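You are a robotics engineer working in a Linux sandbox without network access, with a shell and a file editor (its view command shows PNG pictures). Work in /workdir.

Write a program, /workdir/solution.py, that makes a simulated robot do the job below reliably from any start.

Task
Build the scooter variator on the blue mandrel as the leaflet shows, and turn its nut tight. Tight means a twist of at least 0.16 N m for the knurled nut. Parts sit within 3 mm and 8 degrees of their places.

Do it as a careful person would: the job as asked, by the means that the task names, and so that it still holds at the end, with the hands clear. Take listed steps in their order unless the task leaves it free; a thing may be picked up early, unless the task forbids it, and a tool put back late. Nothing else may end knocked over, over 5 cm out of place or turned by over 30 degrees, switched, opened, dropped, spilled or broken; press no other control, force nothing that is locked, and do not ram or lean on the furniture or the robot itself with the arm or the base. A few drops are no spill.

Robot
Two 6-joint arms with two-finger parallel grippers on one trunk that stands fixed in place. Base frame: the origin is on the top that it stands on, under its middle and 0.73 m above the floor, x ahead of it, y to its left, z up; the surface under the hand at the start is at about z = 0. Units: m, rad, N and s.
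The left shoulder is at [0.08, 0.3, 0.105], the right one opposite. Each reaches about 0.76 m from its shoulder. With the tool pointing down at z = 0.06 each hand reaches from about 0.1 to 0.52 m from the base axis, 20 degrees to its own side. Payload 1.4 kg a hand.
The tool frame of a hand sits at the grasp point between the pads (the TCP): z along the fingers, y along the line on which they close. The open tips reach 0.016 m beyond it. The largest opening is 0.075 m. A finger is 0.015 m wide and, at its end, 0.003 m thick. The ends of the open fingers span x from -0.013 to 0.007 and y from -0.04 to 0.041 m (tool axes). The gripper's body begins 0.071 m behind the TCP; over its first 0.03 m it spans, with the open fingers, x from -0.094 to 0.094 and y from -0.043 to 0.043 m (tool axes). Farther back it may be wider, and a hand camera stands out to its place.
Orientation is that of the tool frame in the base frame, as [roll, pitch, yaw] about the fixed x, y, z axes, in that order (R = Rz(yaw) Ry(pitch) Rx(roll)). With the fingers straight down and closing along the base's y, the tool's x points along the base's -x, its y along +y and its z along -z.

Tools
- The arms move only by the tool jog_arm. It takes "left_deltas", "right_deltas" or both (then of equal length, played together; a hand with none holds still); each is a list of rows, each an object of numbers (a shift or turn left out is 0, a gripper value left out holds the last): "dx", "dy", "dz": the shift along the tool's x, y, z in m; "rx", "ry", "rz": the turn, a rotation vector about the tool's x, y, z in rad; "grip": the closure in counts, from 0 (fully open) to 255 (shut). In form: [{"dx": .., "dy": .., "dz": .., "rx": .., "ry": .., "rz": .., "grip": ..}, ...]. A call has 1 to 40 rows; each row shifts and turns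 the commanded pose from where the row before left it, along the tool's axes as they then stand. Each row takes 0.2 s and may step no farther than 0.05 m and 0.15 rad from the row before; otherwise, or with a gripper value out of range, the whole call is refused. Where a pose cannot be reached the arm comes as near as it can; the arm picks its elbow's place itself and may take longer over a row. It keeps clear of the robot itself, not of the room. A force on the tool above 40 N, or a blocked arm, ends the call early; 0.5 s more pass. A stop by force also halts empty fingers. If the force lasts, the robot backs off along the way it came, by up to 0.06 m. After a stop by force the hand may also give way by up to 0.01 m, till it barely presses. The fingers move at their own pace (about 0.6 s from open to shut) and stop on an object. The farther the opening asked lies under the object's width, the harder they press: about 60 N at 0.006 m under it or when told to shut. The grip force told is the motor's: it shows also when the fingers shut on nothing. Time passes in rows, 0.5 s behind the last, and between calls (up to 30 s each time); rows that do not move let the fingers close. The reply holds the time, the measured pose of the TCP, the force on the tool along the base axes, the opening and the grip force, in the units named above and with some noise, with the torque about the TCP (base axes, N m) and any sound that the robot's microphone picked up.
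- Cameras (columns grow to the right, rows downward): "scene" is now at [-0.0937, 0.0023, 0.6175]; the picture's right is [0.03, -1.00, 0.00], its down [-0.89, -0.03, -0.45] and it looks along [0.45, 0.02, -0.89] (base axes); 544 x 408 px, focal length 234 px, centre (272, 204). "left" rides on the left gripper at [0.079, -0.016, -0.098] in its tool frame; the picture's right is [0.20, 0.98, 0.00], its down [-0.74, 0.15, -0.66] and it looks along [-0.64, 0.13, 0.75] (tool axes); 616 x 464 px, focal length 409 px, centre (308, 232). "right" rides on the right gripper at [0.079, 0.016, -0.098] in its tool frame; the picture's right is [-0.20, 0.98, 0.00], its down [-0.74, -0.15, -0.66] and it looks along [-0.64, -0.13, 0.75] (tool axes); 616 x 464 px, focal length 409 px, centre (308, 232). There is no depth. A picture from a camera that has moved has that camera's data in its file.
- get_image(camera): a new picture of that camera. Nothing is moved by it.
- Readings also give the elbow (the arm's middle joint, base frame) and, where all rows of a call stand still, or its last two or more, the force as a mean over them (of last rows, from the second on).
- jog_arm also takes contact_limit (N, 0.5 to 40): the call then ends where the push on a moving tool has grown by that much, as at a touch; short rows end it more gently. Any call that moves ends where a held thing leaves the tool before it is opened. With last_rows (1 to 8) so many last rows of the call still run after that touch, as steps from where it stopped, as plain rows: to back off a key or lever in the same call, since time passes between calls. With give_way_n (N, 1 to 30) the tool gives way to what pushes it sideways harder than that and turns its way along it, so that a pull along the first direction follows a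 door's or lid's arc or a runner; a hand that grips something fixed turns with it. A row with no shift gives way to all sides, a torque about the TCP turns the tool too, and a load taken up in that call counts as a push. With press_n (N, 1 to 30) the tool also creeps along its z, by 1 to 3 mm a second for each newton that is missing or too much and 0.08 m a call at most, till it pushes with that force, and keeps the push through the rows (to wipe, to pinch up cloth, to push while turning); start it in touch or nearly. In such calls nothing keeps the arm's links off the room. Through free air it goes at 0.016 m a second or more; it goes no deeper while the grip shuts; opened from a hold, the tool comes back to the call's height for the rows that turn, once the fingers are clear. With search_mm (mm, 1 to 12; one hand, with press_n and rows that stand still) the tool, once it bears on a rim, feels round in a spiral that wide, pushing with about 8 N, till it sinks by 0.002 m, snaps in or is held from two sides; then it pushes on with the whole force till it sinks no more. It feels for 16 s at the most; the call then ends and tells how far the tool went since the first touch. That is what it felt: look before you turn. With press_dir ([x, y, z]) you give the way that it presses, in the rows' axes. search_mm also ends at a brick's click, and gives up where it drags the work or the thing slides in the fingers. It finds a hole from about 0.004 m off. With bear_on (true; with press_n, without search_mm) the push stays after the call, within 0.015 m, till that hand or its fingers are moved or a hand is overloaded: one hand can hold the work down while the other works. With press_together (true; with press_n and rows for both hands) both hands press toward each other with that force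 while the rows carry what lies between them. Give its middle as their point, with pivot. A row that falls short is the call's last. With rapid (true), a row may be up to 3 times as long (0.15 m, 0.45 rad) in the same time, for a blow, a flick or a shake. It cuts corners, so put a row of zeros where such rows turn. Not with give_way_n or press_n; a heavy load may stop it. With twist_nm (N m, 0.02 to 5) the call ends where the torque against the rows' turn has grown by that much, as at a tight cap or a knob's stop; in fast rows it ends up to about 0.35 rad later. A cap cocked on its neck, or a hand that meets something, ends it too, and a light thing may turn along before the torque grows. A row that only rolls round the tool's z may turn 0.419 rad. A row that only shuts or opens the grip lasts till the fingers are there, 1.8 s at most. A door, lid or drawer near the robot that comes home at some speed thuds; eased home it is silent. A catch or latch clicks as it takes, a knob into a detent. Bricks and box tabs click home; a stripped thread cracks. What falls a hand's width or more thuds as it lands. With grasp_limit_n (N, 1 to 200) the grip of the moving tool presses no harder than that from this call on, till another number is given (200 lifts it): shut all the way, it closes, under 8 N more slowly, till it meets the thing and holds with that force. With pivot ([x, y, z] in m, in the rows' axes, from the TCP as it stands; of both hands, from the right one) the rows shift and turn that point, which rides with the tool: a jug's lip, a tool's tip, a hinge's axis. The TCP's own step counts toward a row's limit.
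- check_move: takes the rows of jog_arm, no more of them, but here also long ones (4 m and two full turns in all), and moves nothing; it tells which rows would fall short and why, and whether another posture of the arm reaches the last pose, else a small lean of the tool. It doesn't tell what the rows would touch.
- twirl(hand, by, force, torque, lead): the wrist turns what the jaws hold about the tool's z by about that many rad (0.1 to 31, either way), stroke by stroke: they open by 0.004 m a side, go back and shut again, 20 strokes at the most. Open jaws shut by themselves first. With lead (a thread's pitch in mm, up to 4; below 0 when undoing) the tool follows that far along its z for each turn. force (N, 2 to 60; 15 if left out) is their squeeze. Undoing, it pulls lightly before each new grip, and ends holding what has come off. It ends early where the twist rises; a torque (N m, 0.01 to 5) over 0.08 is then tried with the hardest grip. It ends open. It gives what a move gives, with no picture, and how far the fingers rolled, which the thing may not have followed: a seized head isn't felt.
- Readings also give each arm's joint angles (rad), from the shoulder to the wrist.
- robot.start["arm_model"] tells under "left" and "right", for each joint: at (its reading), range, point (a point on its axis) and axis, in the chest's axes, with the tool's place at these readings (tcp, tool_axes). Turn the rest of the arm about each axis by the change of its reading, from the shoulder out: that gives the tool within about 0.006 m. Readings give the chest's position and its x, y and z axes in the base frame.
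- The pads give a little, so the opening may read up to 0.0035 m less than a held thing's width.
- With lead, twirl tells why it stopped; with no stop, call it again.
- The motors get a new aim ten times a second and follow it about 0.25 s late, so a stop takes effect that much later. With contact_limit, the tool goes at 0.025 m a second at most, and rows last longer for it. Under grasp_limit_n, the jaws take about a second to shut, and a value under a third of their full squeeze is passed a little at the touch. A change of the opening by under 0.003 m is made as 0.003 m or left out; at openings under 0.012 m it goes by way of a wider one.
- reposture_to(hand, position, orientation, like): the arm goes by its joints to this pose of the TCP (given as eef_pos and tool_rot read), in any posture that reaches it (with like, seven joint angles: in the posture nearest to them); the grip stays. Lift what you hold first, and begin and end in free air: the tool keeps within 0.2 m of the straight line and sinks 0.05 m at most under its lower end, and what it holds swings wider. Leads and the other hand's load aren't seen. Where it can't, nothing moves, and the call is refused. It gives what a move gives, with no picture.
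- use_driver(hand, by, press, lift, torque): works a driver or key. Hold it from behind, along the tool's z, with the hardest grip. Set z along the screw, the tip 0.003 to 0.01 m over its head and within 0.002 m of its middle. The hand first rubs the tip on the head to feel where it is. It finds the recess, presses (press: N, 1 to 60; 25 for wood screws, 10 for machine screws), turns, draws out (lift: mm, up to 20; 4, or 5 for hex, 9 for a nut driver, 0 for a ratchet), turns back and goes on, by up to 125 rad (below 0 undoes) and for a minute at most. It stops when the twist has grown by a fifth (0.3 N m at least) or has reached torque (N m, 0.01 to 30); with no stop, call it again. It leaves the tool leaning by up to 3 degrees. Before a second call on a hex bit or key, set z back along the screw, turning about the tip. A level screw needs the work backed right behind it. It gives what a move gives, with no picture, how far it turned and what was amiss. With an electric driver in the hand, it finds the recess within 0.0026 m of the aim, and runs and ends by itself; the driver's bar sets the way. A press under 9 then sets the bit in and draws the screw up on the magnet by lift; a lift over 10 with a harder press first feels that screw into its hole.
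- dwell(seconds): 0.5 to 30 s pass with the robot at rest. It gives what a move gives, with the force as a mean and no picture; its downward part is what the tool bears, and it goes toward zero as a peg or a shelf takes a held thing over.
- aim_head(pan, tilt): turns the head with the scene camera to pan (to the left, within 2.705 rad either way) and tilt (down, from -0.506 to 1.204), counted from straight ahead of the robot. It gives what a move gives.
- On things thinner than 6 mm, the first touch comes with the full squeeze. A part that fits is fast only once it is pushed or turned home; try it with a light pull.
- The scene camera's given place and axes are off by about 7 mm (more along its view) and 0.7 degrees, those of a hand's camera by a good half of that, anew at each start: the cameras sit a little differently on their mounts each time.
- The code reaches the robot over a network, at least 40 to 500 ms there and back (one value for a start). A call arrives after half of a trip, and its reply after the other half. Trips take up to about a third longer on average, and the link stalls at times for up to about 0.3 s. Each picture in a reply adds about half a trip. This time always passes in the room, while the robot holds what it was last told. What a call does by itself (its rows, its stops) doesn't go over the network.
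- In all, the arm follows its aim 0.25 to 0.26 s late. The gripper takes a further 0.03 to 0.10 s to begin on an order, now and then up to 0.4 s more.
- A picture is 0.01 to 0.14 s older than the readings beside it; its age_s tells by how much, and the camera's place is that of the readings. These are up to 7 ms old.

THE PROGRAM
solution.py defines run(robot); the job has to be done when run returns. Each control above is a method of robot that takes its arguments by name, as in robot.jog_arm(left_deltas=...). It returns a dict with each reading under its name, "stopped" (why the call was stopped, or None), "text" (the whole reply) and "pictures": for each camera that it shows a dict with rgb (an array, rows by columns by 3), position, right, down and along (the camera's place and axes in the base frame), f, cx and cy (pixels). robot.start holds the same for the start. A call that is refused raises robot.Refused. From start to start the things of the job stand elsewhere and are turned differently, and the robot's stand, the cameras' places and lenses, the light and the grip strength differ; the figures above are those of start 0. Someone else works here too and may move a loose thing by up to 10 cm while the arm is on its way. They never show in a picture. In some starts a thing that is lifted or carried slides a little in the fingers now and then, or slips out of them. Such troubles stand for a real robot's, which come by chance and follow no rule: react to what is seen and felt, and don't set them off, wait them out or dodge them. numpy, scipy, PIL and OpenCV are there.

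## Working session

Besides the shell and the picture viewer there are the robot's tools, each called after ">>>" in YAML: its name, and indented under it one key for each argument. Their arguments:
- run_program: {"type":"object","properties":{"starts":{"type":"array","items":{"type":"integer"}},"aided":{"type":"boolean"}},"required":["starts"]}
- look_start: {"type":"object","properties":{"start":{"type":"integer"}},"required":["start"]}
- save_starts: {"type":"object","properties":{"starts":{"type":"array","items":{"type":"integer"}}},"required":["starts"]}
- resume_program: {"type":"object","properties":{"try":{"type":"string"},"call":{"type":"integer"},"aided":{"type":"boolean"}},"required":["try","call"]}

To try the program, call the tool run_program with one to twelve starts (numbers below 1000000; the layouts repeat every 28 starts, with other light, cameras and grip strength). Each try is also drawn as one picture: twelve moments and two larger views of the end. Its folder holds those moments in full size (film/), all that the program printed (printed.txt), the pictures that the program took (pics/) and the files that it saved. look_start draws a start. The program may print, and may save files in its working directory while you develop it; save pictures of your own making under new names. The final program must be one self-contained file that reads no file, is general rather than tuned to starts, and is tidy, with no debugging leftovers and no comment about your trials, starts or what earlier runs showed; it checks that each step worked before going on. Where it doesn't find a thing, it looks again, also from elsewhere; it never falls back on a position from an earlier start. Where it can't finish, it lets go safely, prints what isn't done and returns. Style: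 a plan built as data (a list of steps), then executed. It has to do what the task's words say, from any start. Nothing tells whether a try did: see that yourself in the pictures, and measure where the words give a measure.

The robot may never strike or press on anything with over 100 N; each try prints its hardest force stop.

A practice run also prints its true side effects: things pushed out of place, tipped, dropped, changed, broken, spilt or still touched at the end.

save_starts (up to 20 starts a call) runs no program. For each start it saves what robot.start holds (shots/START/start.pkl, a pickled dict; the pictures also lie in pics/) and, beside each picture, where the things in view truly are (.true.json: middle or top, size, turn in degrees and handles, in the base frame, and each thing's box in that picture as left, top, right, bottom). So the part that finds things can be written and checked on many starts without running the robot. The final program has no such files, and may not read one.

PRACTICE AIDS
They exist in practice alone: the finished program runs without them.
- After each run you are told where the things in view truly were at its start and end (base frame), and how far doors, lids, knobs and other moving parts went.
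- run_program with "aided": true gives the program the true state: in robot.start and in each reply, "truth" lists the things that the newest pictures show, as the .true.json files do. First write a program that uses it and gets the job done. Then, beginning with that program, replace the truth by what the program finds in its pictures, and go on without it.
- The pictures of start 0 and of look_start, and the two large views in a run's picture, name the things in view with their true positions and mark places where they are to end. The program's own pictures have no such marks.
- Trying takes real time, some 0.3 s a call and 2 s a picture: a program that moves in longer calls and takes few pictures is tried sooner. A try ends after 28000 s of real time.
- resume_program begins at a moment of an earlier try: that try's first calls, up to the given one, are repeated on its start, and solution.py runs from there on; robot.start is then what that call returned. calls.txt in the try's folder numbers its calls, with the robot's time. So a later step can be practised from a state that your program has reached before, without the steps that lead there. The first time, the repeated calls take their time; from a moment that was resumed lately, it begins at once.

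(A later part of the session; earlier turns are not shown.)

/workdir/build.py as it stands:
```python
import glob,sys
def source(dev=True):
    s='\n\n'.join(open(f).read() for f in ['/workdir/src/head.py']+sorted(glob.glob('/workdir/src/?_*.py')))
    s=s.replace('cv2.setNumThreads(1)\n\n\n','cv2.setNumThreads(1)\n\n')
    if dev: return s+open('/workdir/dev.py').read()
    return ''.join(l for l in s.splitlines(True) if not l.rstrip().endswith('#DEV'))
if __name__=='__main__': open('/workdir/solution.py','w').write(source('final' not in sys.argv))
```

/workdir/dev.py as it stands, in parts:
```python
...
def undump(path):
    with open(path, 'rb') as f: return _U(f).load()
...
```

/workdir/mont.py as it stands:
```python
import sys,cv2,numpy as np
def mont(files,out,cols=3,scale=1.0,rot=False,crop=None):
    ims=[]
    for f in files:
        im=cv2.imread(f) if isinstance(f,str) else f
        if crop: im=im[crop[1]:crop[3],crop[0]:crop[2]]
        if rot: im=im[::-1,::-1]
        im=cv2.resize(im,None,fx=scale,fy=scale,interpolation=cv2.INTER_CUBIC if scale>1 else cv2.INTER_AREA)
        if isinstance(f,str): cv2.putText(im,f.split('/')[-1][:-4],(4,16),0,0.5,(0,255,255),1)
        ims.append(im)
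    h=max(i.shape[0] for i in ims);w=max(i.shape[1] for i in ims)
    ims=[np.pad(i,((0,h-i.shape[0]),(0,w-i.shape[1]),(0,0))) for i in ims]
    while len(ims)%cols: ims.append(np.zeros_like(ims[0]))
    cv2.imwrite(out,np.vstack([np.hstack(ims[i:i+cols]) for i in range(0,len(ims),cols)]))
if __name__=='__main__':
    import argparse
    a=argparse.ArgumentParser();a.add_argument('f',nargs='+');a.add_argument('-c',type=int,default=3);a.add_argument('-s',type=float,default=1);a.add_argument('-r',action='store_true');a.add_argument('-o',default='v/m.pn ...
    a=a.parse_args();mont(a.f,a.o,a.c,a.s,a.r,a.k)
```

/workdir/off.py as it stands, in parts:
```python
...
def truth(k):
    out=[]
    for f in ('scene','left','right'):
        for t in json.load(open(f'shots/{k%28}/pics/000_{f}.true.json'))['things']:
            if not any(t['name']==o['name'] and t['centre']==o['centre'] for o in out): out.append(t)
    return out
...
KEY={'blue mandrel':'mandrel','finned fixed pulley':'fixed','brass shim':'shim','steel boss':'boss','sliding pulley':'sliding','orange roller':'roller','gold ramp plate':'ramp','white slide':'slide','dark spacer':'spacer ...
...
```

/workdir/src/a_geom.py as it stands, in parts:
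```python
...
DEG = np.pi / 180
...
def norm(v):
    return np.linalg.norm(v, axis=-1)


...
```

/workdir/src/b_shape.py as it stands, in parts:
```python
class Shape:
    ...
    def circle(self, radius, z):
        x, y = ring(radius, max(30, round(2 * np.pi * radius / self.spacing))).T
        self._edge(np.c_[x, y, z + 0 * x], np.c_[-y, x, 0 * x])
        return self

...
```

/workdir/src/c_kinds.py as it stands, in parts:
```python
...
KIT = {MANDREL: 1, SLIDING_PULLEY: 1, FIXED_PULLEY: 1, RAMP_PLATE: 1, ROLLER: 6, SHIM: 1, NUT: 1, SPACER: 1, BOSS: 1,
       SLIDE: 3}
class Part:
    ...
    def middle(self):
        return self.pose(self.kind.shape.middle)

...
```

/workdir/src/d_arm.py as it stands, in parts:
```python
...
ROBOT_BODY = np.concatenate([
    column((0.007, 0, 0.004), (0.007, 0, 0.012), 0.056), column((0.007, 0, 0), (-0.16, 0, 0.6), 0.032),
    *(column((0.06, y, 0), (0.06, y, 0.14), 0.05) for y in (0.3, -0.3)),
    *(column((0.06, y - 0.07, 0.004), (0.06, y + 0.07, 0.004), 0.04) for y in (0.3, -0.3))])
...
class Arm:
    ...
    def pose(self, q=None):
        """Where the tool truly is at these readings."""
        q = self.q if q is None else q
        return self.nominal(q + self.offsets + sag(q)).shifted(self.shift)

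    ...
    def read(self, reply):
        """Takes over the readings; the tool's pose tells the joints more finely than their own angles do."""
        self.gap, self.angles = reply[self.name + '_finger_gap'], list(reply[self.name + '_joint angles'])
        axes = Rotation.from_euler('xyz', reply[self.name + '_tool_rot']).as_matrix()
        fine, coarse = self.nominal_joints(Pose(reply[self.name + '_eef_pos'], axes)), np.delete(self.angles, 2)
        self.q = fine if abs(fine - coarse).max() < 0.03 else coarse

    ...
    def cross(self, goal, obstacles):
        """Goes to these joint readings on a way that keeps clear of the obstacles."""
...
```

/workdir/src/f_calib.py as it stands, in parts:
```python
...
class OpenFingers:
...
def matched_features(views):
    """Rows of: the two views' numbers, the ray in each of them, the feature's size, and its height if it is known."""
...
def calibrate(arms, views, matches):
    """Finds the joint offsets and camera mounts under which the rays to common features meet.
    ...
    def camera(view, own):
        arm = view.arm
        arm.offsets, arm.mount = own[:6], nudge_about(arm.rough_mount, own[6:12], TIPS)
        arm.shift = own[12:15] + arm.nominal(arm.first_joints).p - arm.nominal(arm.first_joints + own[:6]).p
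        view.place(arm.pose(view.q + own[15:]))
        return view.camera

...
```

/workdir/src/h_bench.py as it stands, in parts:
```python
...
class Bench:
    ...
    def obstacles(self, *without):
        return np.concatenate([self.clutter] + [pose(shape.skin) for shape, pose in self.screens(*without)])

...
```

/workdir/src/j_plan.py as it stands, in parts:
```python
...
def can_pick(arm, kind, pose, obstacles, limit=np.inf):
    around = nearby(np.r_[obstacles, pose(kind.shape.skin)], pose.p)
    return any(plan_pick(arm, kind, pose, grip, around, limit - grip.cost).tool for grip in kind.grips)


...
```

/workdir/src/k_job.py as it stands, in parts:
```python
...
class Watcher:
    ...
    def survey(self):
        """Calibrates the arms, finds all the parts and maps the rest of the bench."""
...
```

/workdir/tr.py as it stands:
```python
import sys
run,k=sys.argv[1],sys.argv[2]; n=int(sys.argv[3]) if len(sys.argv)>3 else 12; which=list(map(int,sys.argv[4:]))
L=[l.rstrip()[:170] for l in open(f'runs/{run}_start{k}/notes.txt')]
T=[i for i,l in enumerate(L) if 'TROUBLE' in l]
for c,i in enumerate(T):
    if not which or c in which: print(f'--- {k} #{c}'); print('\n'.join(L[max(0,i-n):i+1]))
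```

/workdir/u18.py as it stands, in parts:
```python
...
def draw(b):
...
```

>>> run_program:
  starts: [34,43,44,46,47,48,49]
  aided: true

```text
start 34: the program ran to its end; ended at 2133 s after 1192 calls; force stops 0; side effects: none; picture: runs/021_start34/film.png
truly, at the start (base frame, m): blue mandrel middle [0.312, 0.021, 0.065], turned -93.0 degrees; finned fixed pulley middle [0.422, 0.169, 0.036], turned -85.0 degrees; brass shim middle [0.21, 0.076, 0.017], turned -92.0 degrees; steel boss middle [0.466, 0.027, 0.017], turned 45.0 degrees; sliding pulley middle [0.267, 0.245, 0.024], turned 137.0 degrees; orange roller middle [0.271, 0.108, 0.01], turned 83.0 degrees; orange roller middle [0.132, -0.25, 0.01], turned 84.0 degrees; orange roller middle [0.2, 0.142, 0.01], turned -91.0 degrees; orange roller middle [0.34, -0.21, 0.01], turned -159.0 degrees; orange roller middle [0.186, -0.159, 0.008], turned -80.0 degrees; orange roller middle [0.152, -0.04, 0.01], turned 10.0 degrees; gold ramp plate middle [0.423, -0.117, 0.009], turned -20.0 degrees; white slide middle [0.218, 0.019, 0.009], turned -64.0 degrees; white slide middle [0.502, -0.261, 0.009], turned -160.0 degrees; white slide middle [0.295, -0.069, 0.009], turned -153.0 degrees; dark spacer middle [0.422, 0.264, 0.005], turned -130.0 degrees
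truly, at the end (base frame, m): blue mandrel middle [0.312, 0.021, 0.065], turned -93.0 degrees; finned fixed pulley middle [0.312, 0.021, 0.044], turned -132.0 degrees; sliding pulley middle [0.312, 0.021, 0.078], turned 162.0 degrees; orange roller middle [0.317, -0.006, 0.077], turned 102.0 degrees; orange roller middle [0.291, 0.004, 0.077], turned -138.0 degrees; orange roller middle [0.286, 0.029, 0.077], turned 162.0 degrees; gold ramp plate middle [0.312, 0.021, 0.096], turned -78.0 degrees; white slide middle [0.336, -0.006, 0.095], turned -48.0 degrees; white slide middle [0.276, 0.013, 0.095], turned -168.0 degrees; white slide middle [0.323, 0.056, 0.095], turned 70.0 degrees; dark spacer middle [0.311, 0.021, 0.11], turned -176.0 degrees; knurled nut middle [0.312, 0.021, 0.123], turned -82.0 degrees; copper head gasket middle [0.23, -0.427, 0.018], turned -90.0 degrees; gasket rest middle [0.23, -0.375, 0.009], turned -90.0 degrees; green base gasket middle [0.23, -0.323, 0.018], turned -90.0 degrees; black finned cylinder middle [0.4, -0.351, 0.034], turned -90.0 degrees
put in roller 6 of 6: the roller is not seen in its seat.
check the rollers: the roller cannot be taken to its place.
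The variator is built and its nut is tight.

start 43: the program ran to its end; ended at 1540 s after 881 calls; force stops 0; side effects: none; picture: runs/021_start43/film.png
truly, at the start (base frame, m): blue mandrel middle [0.373, 0.138, 0.065], turned -106.0 degrees; finned fixed pulley middle [0.417, 0.289, 0.036], turned -92.0 degrees; brass shim middle [0.229, 0.246, 0.017], turned -62.0 degrees; steel boss middle [0.257, 0.126, 0.017], turned 53.0 degrees; sliding pulley middle [0.37, 0.424, 0.024], turned -180.0 degrees; orange roller middle [0.259, 0.192, 0.01], turned -166.0 degrees; orange roller middle [0.202, 0.191, 0.01], turned -91.0 degrees; orange roller middle [0.492, -0.064, 0.01], turned 3.0 degrees; orange roller middle [0.104, 0.166, 0.01], turned -15.0 degrees; orange roller middle [0.341, -0.148, 0.01], turned 41.0 degrees; orange roller middle [0.264, 0.085, 0.01], turned -10.0 degrees; gold ramp plate middle [0.405, -0.02, 0.009], turned -88.0 degrees; white slide middle [0.415, -0.122, 0.009], turned -176.0 degrees; white slide middle [0.489, -0.208, 0.009], turned -34.0 degrees; white slide middle [0.596, -0.117, 0.009], turned -15.0 degrees; dark spacer middle [0.495, 0.026, 0.005], turned 136.0 degrees
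truly, at the end (base frame, m): blue mandrel middle [0.32, 0.177, 0.065], turned -111.0 degrees; finned fixed pulley middle [0.32, 0.177, 0.044], turned -144.0 degrees; sliding pulley middle [0.32, 0.176, 0.078], turned 128.0 degrees; orange roller middle [0.347, 0.18, 0.077], turned 8.0 degrees; gold ramp plate middle [0.32, 0.177, 0.096], turned -112.0 degrees; white slide middle [0.286, 0.19, 0.095], turned 158.0 degrees; white slide middle [0.324, 0.141, 0.095], turned -84.0 degrees; white slide middle [0.596, -0.117, 0.009], turned -15.0 degrees; dark spacer middle [0.495, 0.026, 0.005], turned 136.0 degrees; knurled nut middle [0.487, 0.096, 0.007], turned 90.0 degrees; dome nut middle [0.225, -0.462, 0.013], turned -90.0 degrees; dome nut middle [0.225, -0.415, 0.013], turned -90.0 degrees; copper head gasket middle [0.23, -0.327, 0.018], turned -90.0 degrees; reed valve rest middle [0.315, -0.69, 0.015], turned -90.0 degrees; gasket rest middle [0.23, -0.275, 0.009], turned -90.0 degrees; silver cylinder head middle [0.425, -0.665, 0.017], turned -90.0 degrees
put on the fixed pulley: the mandrel is not seen.
put in roller 6 of 6: the roller cannot be taken to its place.
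put on slide 3 of 3: the slide cannot be taken to its place.
put on slide 3 of 3: the slide cannot be taken to its place.
put on slide 3 of 3: the slide cannot be taken to its place.
put on slide 3 of 3: the slide cannot be taken to its place.
put on slide 3 of 3: the slide cannot be taken to its place.
Not done: put on slide 3 of 3; put on the spacer; start the nut; turn the nut tight

start 44: the program ran to its end; ended at 2428 s after 1237 calls; force stops 0; side effects: none; picture: runs/021_start44/film.png
truly, at the start (base frame, m): blue mandrel middle [0.33, 0.054, 0.065], turned -93.0 degrees; finned fixed pulley middle [0.45, 0.226, 0.036], turned -74.0 degrees; brass shim middle [0.199, 0.119, 0.017], turned -91.0 degrees; steel boss middle [0.098, -0.14, 0.017], turned 68.0 degrees; sliding pulley middle [0.217, 0.277, 0.024], turned -132.0 degrees; orange roller middle [0.485, -0.279, 0.01], turned -24.0 degrees; orange roller middle [0.084, 0.096, 0.01], turned -24.0 degrees; orange roller middle [0.461, -0.086, 0.01], turned -131.0 degrees; orange roller middle [0.461, -0.01, 0.01], turned 117.0 degrees; orange roller middle [0.105, -0.029, 0.01], turned -89.0 degrees; orange roller middle [0.235, -0.036, 0.01], turned -160.0 degrees; gold ramp plate middle [0.354, -0.195, 0.009], turned -83.0 degrees; white slide middle [0.156, -0.132, 0.009], turned 179.0 degrees; white slide middle [0.239, 0.029, 0.009], turned 71.0 degrees; white slide middle [0.428, 0.033, 0.009], turned -135.0 degrees; dark spacer middle [0.366, 0.195, 0.005], turned -5.0 degrees
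truly, at the end (base frame, m): blue mandrel middle [0.313, 0.121, 0.065], turned -94.0 degrees; finned fixed pulley middle [0.313, 0.121, 0.044], turned -108.0 degrees; sliding pulley middle [0.314, 0.12, 0.078], turned 115.0 degrees; orange roller middle [0.287, 0.123, 0.077], turned 174.0 degrees; gold ramp plate middle [0.313, 0.121, 0.096], turned -6.0 degrees; white slide middle [0.285, 0.141, 0.095], turned 144.0 degrees; white slide middle [0.31, 0.084, 0.095], turned -95.0 degrees; white slide middle [0.347, 0.136, 0.095], turned 23.0 degrees; dark spacer middle [0.314, 0.12, 0.11], turned 55.0 degrees; knurled nut middle [0.313, 0.121, 0.123], turned 168.0 degrees; copper head gasket middle [0.23, -0.427, 0.018], turned -90.0 degrees; gasket rest middle [0.23, -0.375, 0.009], turned -90.0 degrees; green base gasket middle [0.23, -0.323, 0.018], turned -90.0 degrees; black finned cylinder middle [0.4, -0.351, 0.034], turned -90.0 degrees; black reed valve middle [0.315, -0.79, 0.028], turned -90.0 degrees; reed valve rest middle [0.315, -0.79, 0.015], turned -90.0 degrees
put on the fixed pulley: the mandrel is not seen.
put on the boss: the mandrel is not seen.
true up the ramp plate: the left arm finds no free way.
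put on slide 2 of 3: the slide is held askew.
put on slide 3 of 3: the slide does not go onto its post.
The variator is built and its nut is tight.

start 46: the program ran to its end; ended at 1352 s after 909 calls; force stops 0; side effects: none; picture: runs/021_start46/film.png
truly, at the start (base frame, m): blue mandrel middle [0.334, 0.124, 0.065], turned -89.0 degrees; finned fixed pulley middle [0.394, 0.282, 0.036], turned -100.0 degrees; brass shim middle [0.234, 0.217, 0.017], turned -66.0 degrees; steel boss middle [0.203, 0.103, 0.017], turned 151.0 degrees; sliding pulley middle [0.219, 0.396, 0.024], turned 22.0 degrees; orange roller middle [0.141, 0.125, 0.01], turned -132.0 degrees; orange roller middle [0.489, -0.057, 0.01], turned 121.0 degrees; orange roller middle [0.333, 0.039, 0.01], turned 2.0 degrees; orange roller middle [0.173, -0.001, 0.01], turned -70.0 degrees; orange roller middle [0.311, -0.019, 0.01], turned 84.0 degrees; orange roller middle [0.417, -0.08, 0.01], turned 19.0 degrees; gold ramp plate middle [0.405, 0.003, 0.009], turned -84.0 degrees; white slide middle [0.128, 0.051, 0.009], turned 29.0 degrees; white slide middle [0.059, -0.074, 0.009], turned -156.0 degrees; white slide middle [0.502, 0.202, 0.009], turned 7.0 degrees; dark spacer middle [0.424, 0.088, 0.005], turned -137.0 degrees
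truly, at the end (base frame, m): blue mandrel middle [0.334, 0.124, 0.065], turned -89.0 degrees; finned fixed pulley middle [0.334, 0.124, 0.044], turned -1.0 degrees; sliding pulley middle [0.334, 0.123, 0.078], turned -1.0 degrees; orange roller middle [0.361, 0.123, 0.077], turned -1.0 degrees; orange roller middle [0.349, 0.147, 0.077], turned 59.0 degrees; gold ramp plate middle [0.334, 0.124, 0.096], turned -1.0 degrees; white slide middle [0.303, 0.142, 0.095], turned 150.0 degrees; white slide middle [0.334, 0.087, 0.095], turned -92.0 degrees; white slide middle [0.502, 0.202, 0.009], turned 7.0 degrees; dark spacer middle [0.424, 0.088, 0.005], turned -137.0 degrees; knurled nut middle [0.374, -0.146, 0.007], turned -147.0 degrees; dome nut middle [0.225, -0.462, 0.013], turned -90.0 degrees; dome nut middle [0.225, -0.415, 0.013], turned -90.0 degrees; copper head gasket middle [0.23, -0.327, 0.018], turned -90.0 degrees; black reed valve middle [0.315, -0.69, 0.028], turned -90.0 degrees; reed valve rest middle [0.315, -0.69, 0.015], turned -90.0 degrees
put on slide 3 of 3: the slide cannot be taken to its place.
put on slide 3 of 3: the slide cannot be taken to its place.
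put on slide 3 of 3: the slide cannot be taken to its place.
put on slide 3 of 3: the slide cannot be taken to its place.
put on slide 3 of 3: the slide cannot be taken to its place.
Not done: put on slide 3 of 3; put on the spacer; start the nut; turn the nut tight

start 47: the program ran to its end; ended at 2338 s after 1451 calls; force stops 0; side effects: none; picture: runs/021_start47/film.png
truly, at the start (base frame, m): blue mandrel middle [0.344, 0.148, 0.065], turned -99.0 degrees; finned fixed pulley middle [0.376, 0.298, 0.036], turned -79.0 degrees; brass shim middle [0.175, 0.126, 0.017], turned -60.0 degrees; steel boss middle [0.098, -0.104, 0.017], turned -140.0 degrees; sliding pulley middle [0.209, 0.397, 0.024], turned 134.0 degrees; orange roller middle [0.102, -0.045, 0.01], turned -17.0 degrees; orange roller middle [0.097, 0.167, 0.01], turned -83.0 degrees; orange roller middle [0.493, -0.038, 0.01], turned 59.0 degrees; orange roller middle [0.358, -0.172, 0.01], turned 9.0 degrees; orange roller middle [0.488, 0.162, 0.01], turned 119.0 degrees; orange roller middle [0.494, 0.018, 0.01], turned -10.0 degrees; gold ramp plate middle [0.387, -0.006, 0.009], turned 52.0 degrees; white slide middle [0.186, -0.054, 0.009], turned 145.0 degrees; white slide middle [0.303, -0.187, 0.009], turned -71.0 degrees; white slide middle [0.429, -0.112, 0.009], turned -49.0 degrees; dark spacer middle [0.488, 0.104, 0.005], turned 16.0 degrees
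truly, at the end (base frame, m): blue mandrel middle [0.344, 0.148, 0.065], turned -99.0 degrees; finned fixed pulley middle [0.344, 0.148, 0.044], turned 25.0 degrees; sliding pulley middle [0.344, 0.148, 0.078], turned 121.0 degrees; orange roller middle [0.33, 0.124, 0.077], turned 60.0 degrees; orange roller middle [0.317, 0.148, 0.077], turned 1.0 degrees; gold ramp plate middle [0.343, 0.148, 0.096], turned 2.0 degrees; white slide middle [0.312, 0.165, 0.095], turned 151.0 degrees; white slide middle [0.375, 0.167, 0.095], turned 31.0 degrees; white slide middle [0.344, 0.112, 0.095], turned -88.0 degrees; dark spacer middle [0.344, 0.148, 0.11], turned -172.0 degrees; knurled nut middle [0.344, 0.148, 0.123], turned -76.0 degrees; dome nut middle [0.225, -0.462, 0.013], turned -90.0 degrees; dome nut middle [0.225, -0.415, 0.013], turned -90.0 degrees; copper head gasket middle [0.23, -0.327, 0.018], turned -90.0 degrees; gasket rest middle [0.23, -0.275, 0.009], turned -90.0 degrees; pulley rest middle [0.376, 0.298, 0.022], turned -79.0 degrees
put on the boss: something is in the way at the boss.
put in roller 6 of 6: the roller cannot be taken to its place.
put in roller 6 of 6: the roller cannot be taken to its place.
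put in roller 6 of 6: the roller cannot be taken to its place.
put in roller 6 of 6: the roller cannot be taken to its place.
start the nut: the left arm stopped: out of reach.
The variator is built and its nut is tight.

start 48: the program ran to its end; ended at 2092 s after 1196 calls; force stops 0; side effects: none; picture: runs/021_start48/film.png
truly, at the start (base frame, m): blue mandrel middle [0.343, 0.136, 0.065], turned 45.0 degrees; finned fixed pulley middle [0.412, 0.314, 0.036], turned -86.0 degrees; brass shim middle [0.21, 0.173, 0.017], turned -120.0 degrees; steel boss middle [0.491, 0.169, 0.017], turned 155.0 degrees; sliding pulley middle [0.214, 0.36, 0.024], turned -9.0 degrees; orange roller middle [0.144, -0.1, 0.01], turned -48.0 degrees; orange roller middle [0.138, 0.1, 0.01], turned -115.0 degrees; orange roller middle [0.088, -0.065, 0.01], turned 75.0 degrees; orange roller middle [0.155, 0.138, 0.01], turned -15.0 degrees; gold ramp plate middle [0.378, -0.043, 0.009], turned -69.0 degrees; white slide middle [0.292, -0.14, 0.009], turned -90.0 degrees; white slide middle [0.461, 0.223, 0.009], turned 94.0 degrees; white slide middle [0.254, -0.159, 0.009], turned -79.0 degrees; dark spacer middle [0.455, 0.102, 0.005], turned -107.0 degrees; knurled nut middle [0.397, -0.163, 0.007], turned -99.0 degrees; black finned cylinder middle [0.4, -0.251, 0.034], turned -90.0 degrees
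truly, at the end (base frame, m): blue mandrel middle [0.343, 0.137, 0.065], turned 44.0 degrees; finned fixed pulley middle [0.343, 0.136, 0.044], turned 22.0 degrees; sliding pulley middle [0.343, 0.136, 0.078], turned -178.0 degrees; orange roller middle [0.316, 0.136, 0.077], turned 1.0 degrees; orange roller middle [0.357, 0.113, 0.077], turned -59.0 degrees; orange roller middle [0.33, 0.113, 0.077], turned 61.0 degrees; gold ramp plate middle [0.344, 0.137, 0.096], turned -58.0 degrees; white slide middle [0.312, 0.117, 0.095], turned -150.0 degrees; white slide middle [0.375, 0.119, 0.095], turned -29.0 degrees; white slide middle [0.342, 0.173, 0.095], turned 91.0 degrees; dark spacer middle [0.343, 0.137, 0.11], turned -71.0 degrees; knurled nut middle [0.343, 0.137, 0.123], turned 19.0 degrees; dome nut middle [0.225, -0.462, 0.013], turned -90.0 degrees; dome nut middle [0.225, -0.415, 0.013], turned -90.0 degrees; copper head gasket middle [0.23, -0.327, 0.018], turned -90.0 degrees; black reed valve middle [0.315, -0.69, 0.028], turned -90.0 degrees
truly, parts that move: door lever turns from 0 (shut) to 40 (open) degrees: -0 at the start, -0 to -0 on the way, -0 at the end
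put on the sliding pulley: the left arm stopped: stopped in row 4 (left hand): the held thing left the tool; the commanded pose is now the measured one.
The variator is built and its nut is tight.

start 49: the program ran to its end; ended at 2987 s after 1721 calls; force stops 0; side effects: none; picture: runs/021_start49/film.png
truly, at the start (base frame, m): blue mandrel middle [0.373, 0.038, 0.065], turned -179.0 degrees; finned fixed pulley middle [0.443, 0.215, 0.036], turned -105.0 degrees; brass shim middle [0.197, 0.096, 0.017], turned -105.0 degrees; steel boss middle [0.132, 0.06, 0.017], turned -111.0 degrees; sliding pulley middle [0.195, 0.267, 0.024], turned -8.0 degrees; orange roller middle [0.086, -0.046, 0.01], turned 108.0 degrees; orange roller middle [0.426, -0.179, 0.01], turned 121.0 degrees; orange roller middle [0.301, -0.295, 0.01], turned -44.0 degrees; orange roller middle [0.246, 0.085, 0.01], turned -87.0 degrees; orange roller middle [0.336, -0.222, 0.01], turned -48.0 degrees; gold ramp plate middle [0.429, -0.079, 0.009], turned -91.0 degrees; white slide middle [0.235, 0.03, 0.009], turned -155.0 degrees; dark spacer middle [0.482, -0.191, 0.005], turned -21.0 degrees; knurled nut middle [0.151, -0.098, 0.007], turned -86.0 degrees; black finned cylinder middle [0.4, -0.351, 0.034], turned -90.0 degrees; pulley rest middle [0.443, 0.215, 0.022], turned -105.0 degrees
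truly, at the end (base frame, m): blue mandrel middle [0.373, 0.038, 0.065], turned -179.0 degrees; finned fixed pulley middle [0.373, 0.038, 0.044], turned -118.0 degrees; sliding pulley middle [0.373, 0.038, 0.078], turned -2.0 degrees; orange roller middle [0.386, 0.013, 0.077], turned 118.0 degrees; orange roller middle [0.345, 0.039, 0.077], turned 178.0 degrees; orange roller middle [0.357, 0.014, 0.077], turned 58.0 degrees; gold ramp plate middle [0.373, 0.038, 0.096], turned -122.0 degrees; white slide middle [0.371, 0.001, 0.095], turned -94.0 degrees; white slide middle [0.342, 0.057, 0.095], turned 148.0 degrees; dark spacer middle [0.373, 0.038, 0.11], turned -15.0 degrees; knurled nut middle [0.373, 0.038, 0.123], turned -16.0 degrees; copper head gasket middle [0.23, -0.427, 0.018], turned -90.0 degrees; gasket rest middle [0.23, -0.375, 0.009], turned -90.0 degrees; green base gasket middle [0.23, -0.323, 0.018], turned -90.0 degrees; black finned cylinder middle [0.4, -0.351, 0.034], turned -90.0 degrees; spark plug rest middle [0.225, -0.74, 0.008], turned -90.0 degrees
put in roller 4 of 6: something is in the way at the roller.
put in roller 5 of 6: the roller is held askew.
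put on slide 2 of 3: the slide does not go onto its post.
The variator is built and its nut is tight.
```

```bash
cd /workdir; for k in 34 43 44 46 47 48 49; do cp runs/021_start$k/cache.pkl cache/$k.pkl; tail -1 runs/021_start$k/notes.txt; done; cp runs/020_start37/cache.pkl cache/37.pkl; cat u18.py; ls runs/021_start4[367]/job1[0-9]_* | tr '\n' ' '
```

```text
[1192 2133] cpu 296 real 3658 MB 217
[881 1540] cpu 219 real 2160 MB 217
[1237 2428] cpu 251 real 3970 MB 217
[909 1352] cpu 176 real 1977 MB 218
[1451 2338] cpu 289 real 3992 MB 218
[1196 2092] cpu 223 real 3394 MB 217
[1721 2987] cpu 276 real 5034 MB 218
exec(open('off.py').read())
ims=[]
lut=cv2.applyColorMap(np.arange(256,dtype=np.uint8)[None],cv2.COLORMAP_JET)[0]
def draw(b):
    im=np.zeros((400,560,3),np.uint8)
    px=lambda p:(np.clip(((0.75-p[...,1])*400).astype(int),0,557),np.clip(((0.8-p[...,0])*400).astype(int),0,397))
    o=b.obstacles(); o=o[np.argsort(o[:,2])]
    for pts,col in ((b.ground,(60,40,0)),(o,lut[np.clip(o[:,2]/.25*255,0,255).astype(int)])):
        x,y=px(pts)
        for i in range(3):
            for j in range(3): im[y+i,x+j]=col
    for y in np.arange(-.6,.7,.1): cv2.putText(im,f'{y:.1f}',(int((0.75-y)*400)-10,395),0,.3,(255,255,255))
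    for x in np.arange(0,.8,.1): cv2.putText(im,f'{x:.1f}',(0,int((0.8-x)*400)),0,.3,(255,255,255))
    return im
if __name__=='__main__':
  for k in (17,22,5,27):
    arms,b,middle=undump(f'cache/{k}.pkl'); print(k,middle); im=draw(b)
    if k==17: cv2.circle(im,(int((.75+.404)*400),int((.8-.324)*400)),5,(255,255,255),1)
    ims.append(im)
  cv2.imwrite('v/map.png',np.vstack([np.hstack(ims[:2]),np.hstack(ims[2:])]))
  for k in STARTS:
    print(k,[(t['name'],t['centre'],t.get('foot_top_z')) for t in truth(k) if t['name'] not in KEY and t.get('foot_top_z',[0,0])[1]>0.06],[t['centre'][1] for t in truth(k) if 'mandrel' in t['name']])
runs/021_start43/job10_call481.pkl runs/021_start43/job11_call524.pkl runs/021_start43/job12_call584.pkl runs/021_start43/job13_call652.pkl runs/021_start43/job14_call669.pkl runs/021_start43/job15_call704.pkl runs/021_start43/job16_call704.pkl runs/021_start43/job17_call742.pkl runs/021_start43/job18_call804.pkl runs/021_start46/job10_call513.pkl runs/021_start46/job11_call550.pkl runs/021_start46/job12_call605.pkl runs/021_start46/job13_call690.pkl runs/021_start46/job14_call706.pkl runs/021_start46/job15_call743.pkl runs/021_start46/job16_call743.pkl runs/021_start46/job17_call787.pkl runs/021_start46/job18_call844.pkl runs/021_start47/job10_call621.pkl runs/021_start47/job11_call721.pkl runs/021_start47/job12_call793.pkl runs/021_start47/job13_call931.pkl runs/021_start47/job14_call947.pkl runs/021_start47/job15_call989.pkl runs/021_start47/job16_call989.pkl runs/021_start47/job17_call1036.pkl runs/021_start47/job18_call1111.pkl runs/021_start47/job19_call1181.pkl 
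```

```bash
cd /workdir && python tr.py 021 44 9 0 1 2 3 4 | grep -v truth | cut -c1-170; python tr.py 021 48 9 0 | grep -v truth | cut -c1-170
```

```text
--- 44 #0
[147 236] review roller 0.51 [ 1.3 -0.5  0.8]
[147 236] stock fixed pulley [450.  226.   23.8] 0.75 True
[151 272] search  0.63 527 [-2.6 -1.  -0.2  0.   1.1  0. ]
[151 272] ===== 1 make room round the mandrel
[153 272] ===== 2 put on the fixed pulley
[157 281] part fixed pulley 0.71 304 [ 1.   1.7 -0.4  0.1  0.5  0.3]
[157 281] plan fixed pulley 0 0.81 0.0 [-0.3  0.4  2.1  0.5  0.9  1.7] [0.2 0.5 1.9 0.9 0.8 1.3]
[163 292] stack  0.03 592 [-8.  -1.7  0.9 -0.3  0.5 -0. ]
[163 292] TROUBLE the mandrel is not seen
--- 44 #1
[341 558] stack  0.28 134 [ 0.5 -0.8  0.2 -0.2  0.2  0. ]
[341 558] aim [-0.8 -1.  -1.4] 0.4
[345 565] hold boss 0.5 243 [ 0.2 -0.1 -0.3 -0.1 -0.2  0.1]
[345 565] stack  0.29 123 [ 0.5 -0.6  1.  -0.4  0.3 -0. ]
[345 565] aim [ 1.3 -0.1  1.1] 0.1
[349 572] hold boss 0.48 241 [-0.1  0.   0.1  0.   0.  -0. ]
[349 572] stack  0.27 132 [-0.3 -0.4  0.4 -0.4  0.4  0. ]
[349 572] TROUBLE the mandrel is not seen
--- 44 #2
[787 1367] sink 6 [-0.2 -0.6  1.5  0.5 -3.1 -2.9] [1.6, -1.1, 2.7]
[788 1369] sink 0 [ 0.7  1.1 -0.2  3.2 -1.6  2. ] [-1.9, -0.8, 3.1]
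[791 1372] stack  0.41 731 [ 1.2  1.6  0.3 -0.1  0.8  0.1]
[791 1372]   yaw sliding pulley 0.22 [1.4]
[791 1372]   yaw ramp plate 0.63 [-0.1]
[791 1372] seated ramp plate 0.63 311 [ 0.  0. -0.  0.  0.  0.]
[792 1376] ===== 15 true up the ramp plate
[792 1376] ramp askew -1.4759366098999813
[793 1378] TROUBLE the left arm finds no free way
--- 44 #3
[850 1476] ===== 17 put on slide 2 of 3
[850 1476] plan slide 97 1.16 0.0 [ 1.1  0.4  1.8  1.   1.6 -0.9] [0.6 0.2 1.7 1.3 1.6 2. ]
[856 1486] part slide 0.62 227 [-0.6 -0.   3.1 -0.4  0.1  1.1]
[857 1489] at grip [-1.1  0.5  0.3  0.1  3.9 -1. ]
[857 1489] at grip [-1.1  0.5  0.3  0.1  3.9 -1. ]
[858 1491] gap 17.7 19.0
[860 1493] hold slide 0.58 152 [-0.5  0.1  2.8  1.5  0.2  0.8]
[860 1493] TROUBLE the slide is held askew
--- 44 #4
[972 1705] hold slide 0.67 120 [ 0.  -0.  -0.1  0.3  0.   0.2]
[972 1705] stack  0.51 513 [ 0.5 -0.6  0.2 -0.2  0.6 -0.1]
[972 1705]   yaw sliding pulley 0.45 [-0.2]
[972 1705]   yaw ramp plate 0.67 [-0.]
[972 1705] aim [ 0.6 -0.6 -0.5] 0.5
[973 1708] sink 10 [ 0.1  1.   5.4 -0.4 -3.9  2.8] [8.6, -1.2, 8.7]
[974 1708] hold slide 0.66 120 [-0.1  0.   0.1  0.   0.   0.1]
[975 1711] TROUBLE the slide does not go onto its post
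--- 48 #0
[354 527] part sliding pulley 0.51 887 [-2.5  2.2 -1.2  0.2  0.7  0.3]
[356 529] part sliding pulley 0.51 893 [ 0.5 -0.6  0.4  0.1  0.1 -0.2]
[357 532] at grip [-0.6  0.6  0.   3.2 -0.8 -2.4]
[357 532] at grip [-0.6  0.6  0.   3.2 -0.8 -2.4]
[358 534] gap 33.3 34.0
[360 536] hold sliding pulley 0.55 803 [-0.   0.3  0.1  0.  -0.1  0.1]
[362 539] TROUBLE the left arm stopped: stopped in row 4 (left hand): the held thing left the tool; the commanded pose is now the measured one
```

```bash
cd /workdir && cat > u24.py <<'EOF'
exec(open('u18.py').read().split("if __name__")[0])
ims=[]
for f,xy in (('021_start43/job18_call804',(0.596,-0.117)),('021_start46/job18_call844',(0.502,0.202)),('021_start47/job12_call793',None)):
    j=undump(f'runs/{f}.pkl'); im=draw(j.bench)
    for p in j.bench.parts:
        if p.kind in KIT and not p.fitted:
            print(f[:11],p.kind.name,p.middle*1e3,round(p.pose.yaw/DEG),p.staged,[bool(can_pick(a,p.kind,p.pose,j.bench.obstacles(p))) for a in j.arms],[bool(can_pick(a,p.kind,p.pose,ROBOT_BODY)) for a in j.arms], [a.bench_tint is not None for a in j.arms])
            cv2.circle(im,(int((.75-p.middle[1])*400),int((.8-p.middle[0])*400)),7,(255,255,255),1)
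    ims.append(im)
cv2.imwrite('v/map.png',np.hstack(ims))
EOF
timeout 300 python u24.py; ls runs/021_start44/ov | grep -E "034[59]_stack.jpg|097[24]_.*jpg|0860.*jpg" | sed 's#^#runs/021_start44/ov/#' | xargs python mont.py -c 6 -s 0.7
```

```text
021_start43 spacer [494.   25.5   4.3] 3 False [False, False] [True, False] [True, True]
021_start43 nut [485.3  95.6   6.5] 9 False [True, False] [True, False] [True, True]
021_start43 slide [ 594.5 -116.2    8.3] -14 False [False, False] [False, True] [True, True]
021_start46 spacer [422.7  87.5   5. ] -1 False [True, False] [True, True] [True, True]
021_start46 nut [ 372.8 -145.8    6.1] -6 False [True, True] [True, True] [True, True]
021_start46 slide [499.2 202.    7.8] 7 False [False, False] [True, False] [True, True]
021_start47 ramp plate [386.9  -6.4   8.1] 82 False [True, True] [True, True] [True, True]
021_start47 spacer [486.6 103.7   4.2] 4 False [False, False] [True, False] [True, True]
021_start47 nut [168.5 245.7   8.7] 1 False [True, True] [True, True] [True, True]
021_start47 roller [486.8 161.7   8.2] 119 False [False, False] [True, False] [True, True]
021_start47 slide [ 428.7 -111.9    8.6] -48 False [True, True] [True, True] [True, True]
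021_start47 slide [185.4 -54.8  10.4] 145 False [True, True] [True, True] [True, True]
021_start47 slide [ 303.  -187.9    9.4] -71 False [True, True] [True, True] [True, True]
```

View /workdir/v/map.png

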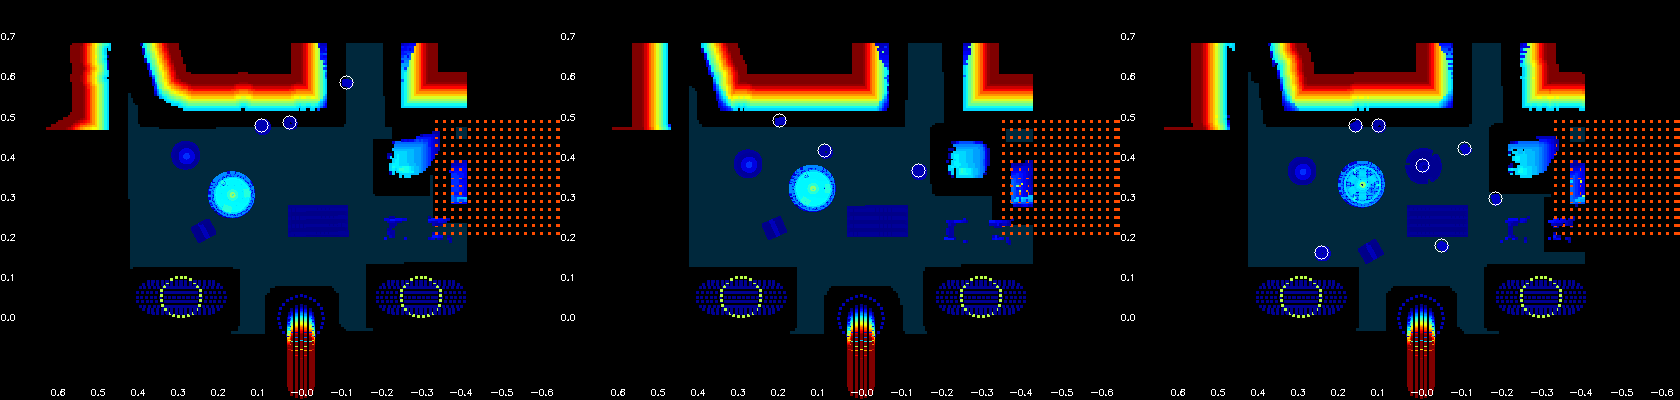

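View /workdir/v/m.png

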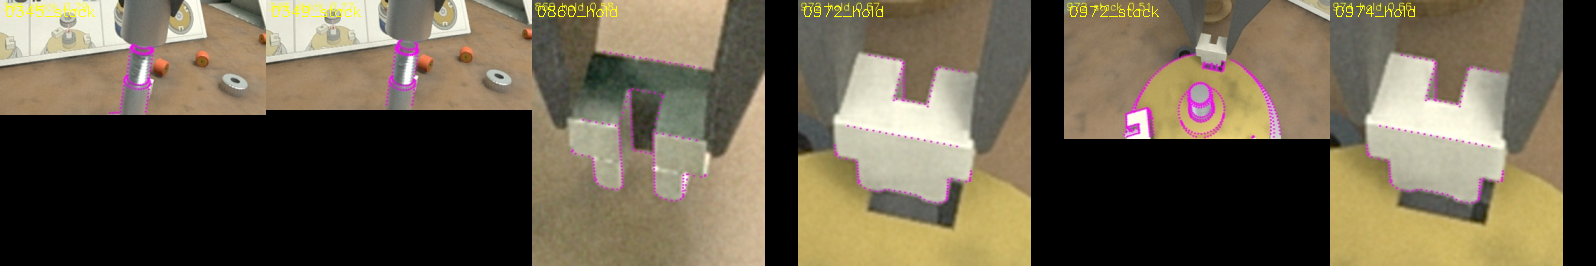

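```bash
cd /workdir && cat > u25.py <<'EOF'
exec(open('off.py').read())
seen=set()
for k in range(28):
    for t in truth(k):
        if t['name'] not in KEY and t['centre'][0]>0.46:
            s=(t['name'],tuple(t['size']),t['centre'][0],t.get('tilt'),tuple(t.get('foot_top_z',())))
            if s not in seen: seen.add(s); print(k,t['name'],t['centre'],t['size'],t['yaw'],t.get('tilt'),t.get('foot_top_z'))
print(max((t['centre'][0],t['centre'][1],k,t['name']) for k in range(28) for t in truth(k) if t['name'] in KEY))
print(sorted((t['centre'][0],t['centre'][1],k,t['name'][:12]) for k in range(28) for t in truth(k) if t['name'] in KEY and t['centre'][0]>0.495))
EOF
timeout 100 python u25.py | cut -c1-900 | head -30; cat src/f_calib.py | sed -n 1,75p
```

```text
(0.596, -0.117, 15, 'white slide')
[(0.497, -0.102, 13, 'orange rolle'), (0.497, 0.146, 24, 'white slide'), (0.499, -0.045, 20, 'orange rolle'), (0.502, -0.261, 6, 'white slide'), (0.502, 0.202, 18, 'white slide'), (0.511, -0.16, 17, 'orange rolle'), (0.511, -0.119, 24, 'white slide'), (0.513, -0.17, 22, 'dark spacer'), (0.518, -0.24, 5, 'white slide'), (0.523, -0.103, 12, 'white slide'), (0.53, -0.252, 3, 'orange rolle'), (0.532, 0.04, 2, 'orange rolle'), (0.555, -0.287, 22, 'orange rolle'), (0.596, -0.117, 15, 'white slide')]
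# ---------------------------------------------------------------- calibration

class OpenFingers:
    """The edges of the wide open fingers as a hand's camera sees them, in the tool's frame."""

    CORNERS = np.array([(7.4, 18.04, -42), (7.28, 6.29, -13.58), (7.07, 1.66, 13.09), (7.07, -1.14, 13.09),
                        (-6.74, -1.14, 11.75), (-46.45, 0.97, -35)]) + [0, WIDEST / 2 / MM, 0]

    def __init__(self):
        lines = [(a * [1, side, 1], b * [1, side, 1], count) for side in (1, -1)
                 for a, b, count in zip(self.CORNERS, self.CORNERS[1:], (22, 22, 3, 8, 25))]
        self.points = np.concatenate([np.linspace(a, b, count + 4)[2:-2] for a, b, count in lines]) * MM
        self.tangents = np.concatenate([[unit(b - a)] * count for a, b, count in lines])
        self.hull, self.middle, self.radius, self.height = Hull(self.points / MM), TIPS, 0.06, 0.06

    def outline(self, _eye):
        return self.points, self.tangents


def find_fingers(arm, pictures):
    """Corrects the camera's mount so that the open fingers appear where the best of these pictures has them."""
    fingers, fits = OpenFingers(), []
    for picture in pictures:
        view = View(picture)
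        view.camera = arm.given_mount
        poses = [Pose(unit(TIPS - view.camera.p) * depth * MM) for depth in range(-12, 13, 2)]
        fits.append(locate(fingers, poses, [view], 12 * MM, freedom((3, 3, 3), (0.4, 0.4, 0.4)), axes=view.camera.R.T[:2]))
    best = max(fits, key=lambda found: found.score)
    note('fingers', arm.name, round(best.score, 2), (best.pose(TIPS) - TIPS) * 1e3)  #DEV
    if best.score > 0.5:
        arm.mount = arm.rough_mount = best.pose.inv() @ arm.given_mount


def features(view):
    grey = cv2.GaussianBlur(cv2.cvtColor(view.rgb, cv2.COLOR_RGB2GRAY), (0, 0), 0.9)
    keys, marks = cv2.SIFT_create(900, contrastThreshold=0.01).detectAndCompute(
        cv2.createCLAHE(3, (4, 4)).apply(grey), view.clear_pixels())
    if len(keys) < 2:
        return None
    rays = view.rays(np.array([key.pt for key in keys]) - 0.25)
    return rays, np.sqrt(marks / marks.sum(1, keepdims=True)), np.array([key.size for key in keys])


def matched_features(views):
    """Rows of: the two views' numbers, the ray in each of them, the feature's size, and its height if it is known."""
    found = [(number, seen) for number, seen in enumerate(map(features, views)) if seen]
    rows = []
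    for (i, (rays_i, marks_i, size_i)), (j, (rays_j, marks_j, size_j)) in itertools.combinations(found, 2):
        likeness = marks_i @ marks_j.T
        best = likeness.argmax(1)
        second, first = np.partition(likeness, -2, axis=1)[:, -2:].T
        a = np.flatnonzero((likeness.argmax(0)[best] == np.arange(len(best))) & (1 - first < 0.6 * (1 - second)))
        b = best[a]
        rows.append(np.c_[0 * a + i, 0 * a + j, rays_i[a], rays_j[b], np.maximum(size_i[a], size_j[b]), np.nan * a])
    return np.concatenate(rows)


def ray_miss(origin_a, ray_a, origin_b, ray_b, height):
    """The angles by which two rays miss each other and a known height, and whether they meet in front of the cameras."""
    normal, between = np.cross(ray_a, ray_b), origin_b - origin_a
    spread = norm(normal) + 1e-9
    far_a, far_b = ((np.cross(between, ray) * normal).sum(1) / spread ** 2 for ray in (ray_b, ray_a))
    sound = (np.minimum(far_a, far_b) > 0.08) & (np.maximum(far_a, far_b) < 1.3) & (spread > 0.08)
    above = (origin_a[:, 2] + far_a * ray_a[:, 2] + origin_b[:, 2] + far_b * ray_b[:, 2]) / 2 - height
    misses = np.c_[(between * normal).sum(1) / spread, np.nan_to_num(above) * spread]
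    return misses / (np.hypot(far_a, far_b)[:, None] + 1e-9), sound[:, None]


def calibrate(arms, views, matches):
    """Finds the joint offsets and camera mounts under which the rays to common features meet.

    The unknowns are, for each arm, six offsets, the mount's twist and a shift, and for each view the joints' backlash.
    """
    pair, size, height = matches[:, :2].astype(int), matches[:, 8:9], matches[:, 9]
    spread = np.r_[np.tile([4, 6, 6, 60, 40, 40, 0.3, 0.3, 0.3, 6, 6, 6, 2, 2, 2], len(arms)),
```

View /workdir/runs/021_start46/film.png

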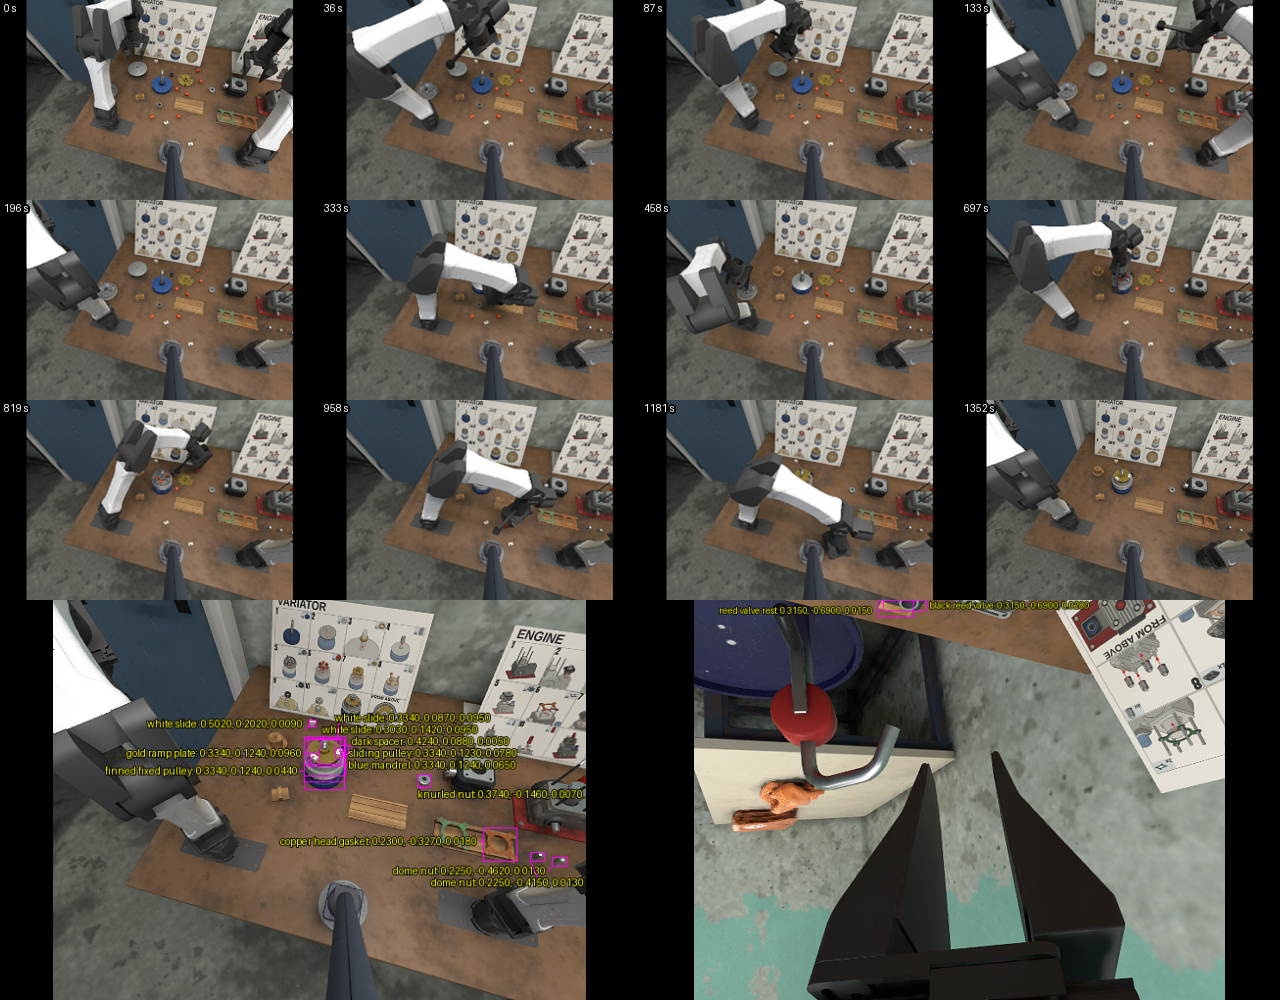

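```bash
cd /workdir && cat > u26.py <<'EOF'
exec(open('off.py').read())
def tri(views,m):
    i,j=m[:,0].astype(int),m[:,1].astype(int); P=np.array([v.camera.p for v in views]); R=np.array([v.camera.R for v in views])
    a,b=np.einsum('nij,nj->ni',R[i],m[:,2:5]),np.einsum('nij,nj->ni',R[j],m[:,5:8]); n=np.cross(a,b); s=norm(n)+1e-9; bt=P[j]-P[i]
    fa,fb=((np.cross(bt,r)*n).sum(1)/s**2 for r in (b,a)); A,B=P[i]+fa[:,None]*a,P[j]+fb[:,None]*b
    ok=(s>0.2)&(norm(A-B)<0.002)&(fa>0.08)&(fb>0.08)
    return (A+B)[ok]/2
ims=[]
for k in (43,46,47,44):
    arms,views,middle=undump(f'runs/021_start{k}/survey.pkl'); m=matched_features(views); calibrate(arms,views,m); p=tri(views,m)
    im=np.zeros((400,400,3),np.uint8)
    for name,sel,col in (('own',abs(p[:,1]-middle-0.03)<0.17,(0,255,0)),('next',p[:,1]<middle-0.38,(0,0,255))):
        q=p[sel&(p[:,0]>0.45)]
        for x in q: cv2.circle(im,(int((x[0]-.4)*1000),int(380-x[2]*1000)),1,col,-1)
        q=q[(q[:,2]>0.012)&(q[:,0]>0.5)&(q[:,0]<0.8)]
        if len(q)>10:
            for _ in range(4):
                c=np.linalg.lstsq(np.c_[np.ones(len(q)),q[:,2],q[:,1]-middle],q[:,0],None)[0]; e=np.c_[np.ones(len(q)),q[:,2],q[:,1]-middle]@c-q[:,0]; q=q[abs(e)<max(2.5*np.median(abs(e)),.002)]
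            print(k,name,len(q),c.round(3).tolist(),'lean',round(np.degrees(np.arctan(c[1])),1),'y',(q[:,1].min()-middle).round(3),(q[:,1].max()-middle).round(3),'zmax',q[:,2].max().round(3))
    ims.append(im)
cv2.imwrite('v/map.png',np.hstack(ims))
EOF
timeout 500 python u26.py
```

```text
43 own 2941 [0.529, 0.597, -0.01] lean 30.9 y -0.14 0.2 zmax 0.373
43 next 249 [0.531, 0.603, -0.005] lean 31.1 y -0.597 -0.407 zmax 0.172
46 own 1946 [0.531, 0.602, 0.002] lean 31.0 y -0.14 0.199 zmax 0.248
46 next 257 [0.531, 0.601, 0.002] lean 31.0 y -0.655 -0.389 zmax 0.139
47 own 2128 [0.532, 0.605, -0.011] lean 31.2 y -0.14 0.196 zmax 0.25
47 next 187 [0.533, 0.614, 0.005] lean 31.6 y -0.625 -0.413 zmax 0.154
44 own 3098 [0.531, 0.603, 0.007] lean 31.1 y -0.139 0.185 zmax 0.371
44 next 201 [0.532, 0.609, 0.011] lean 31.3 y -0.782 -0.428 zmax 0.15
```

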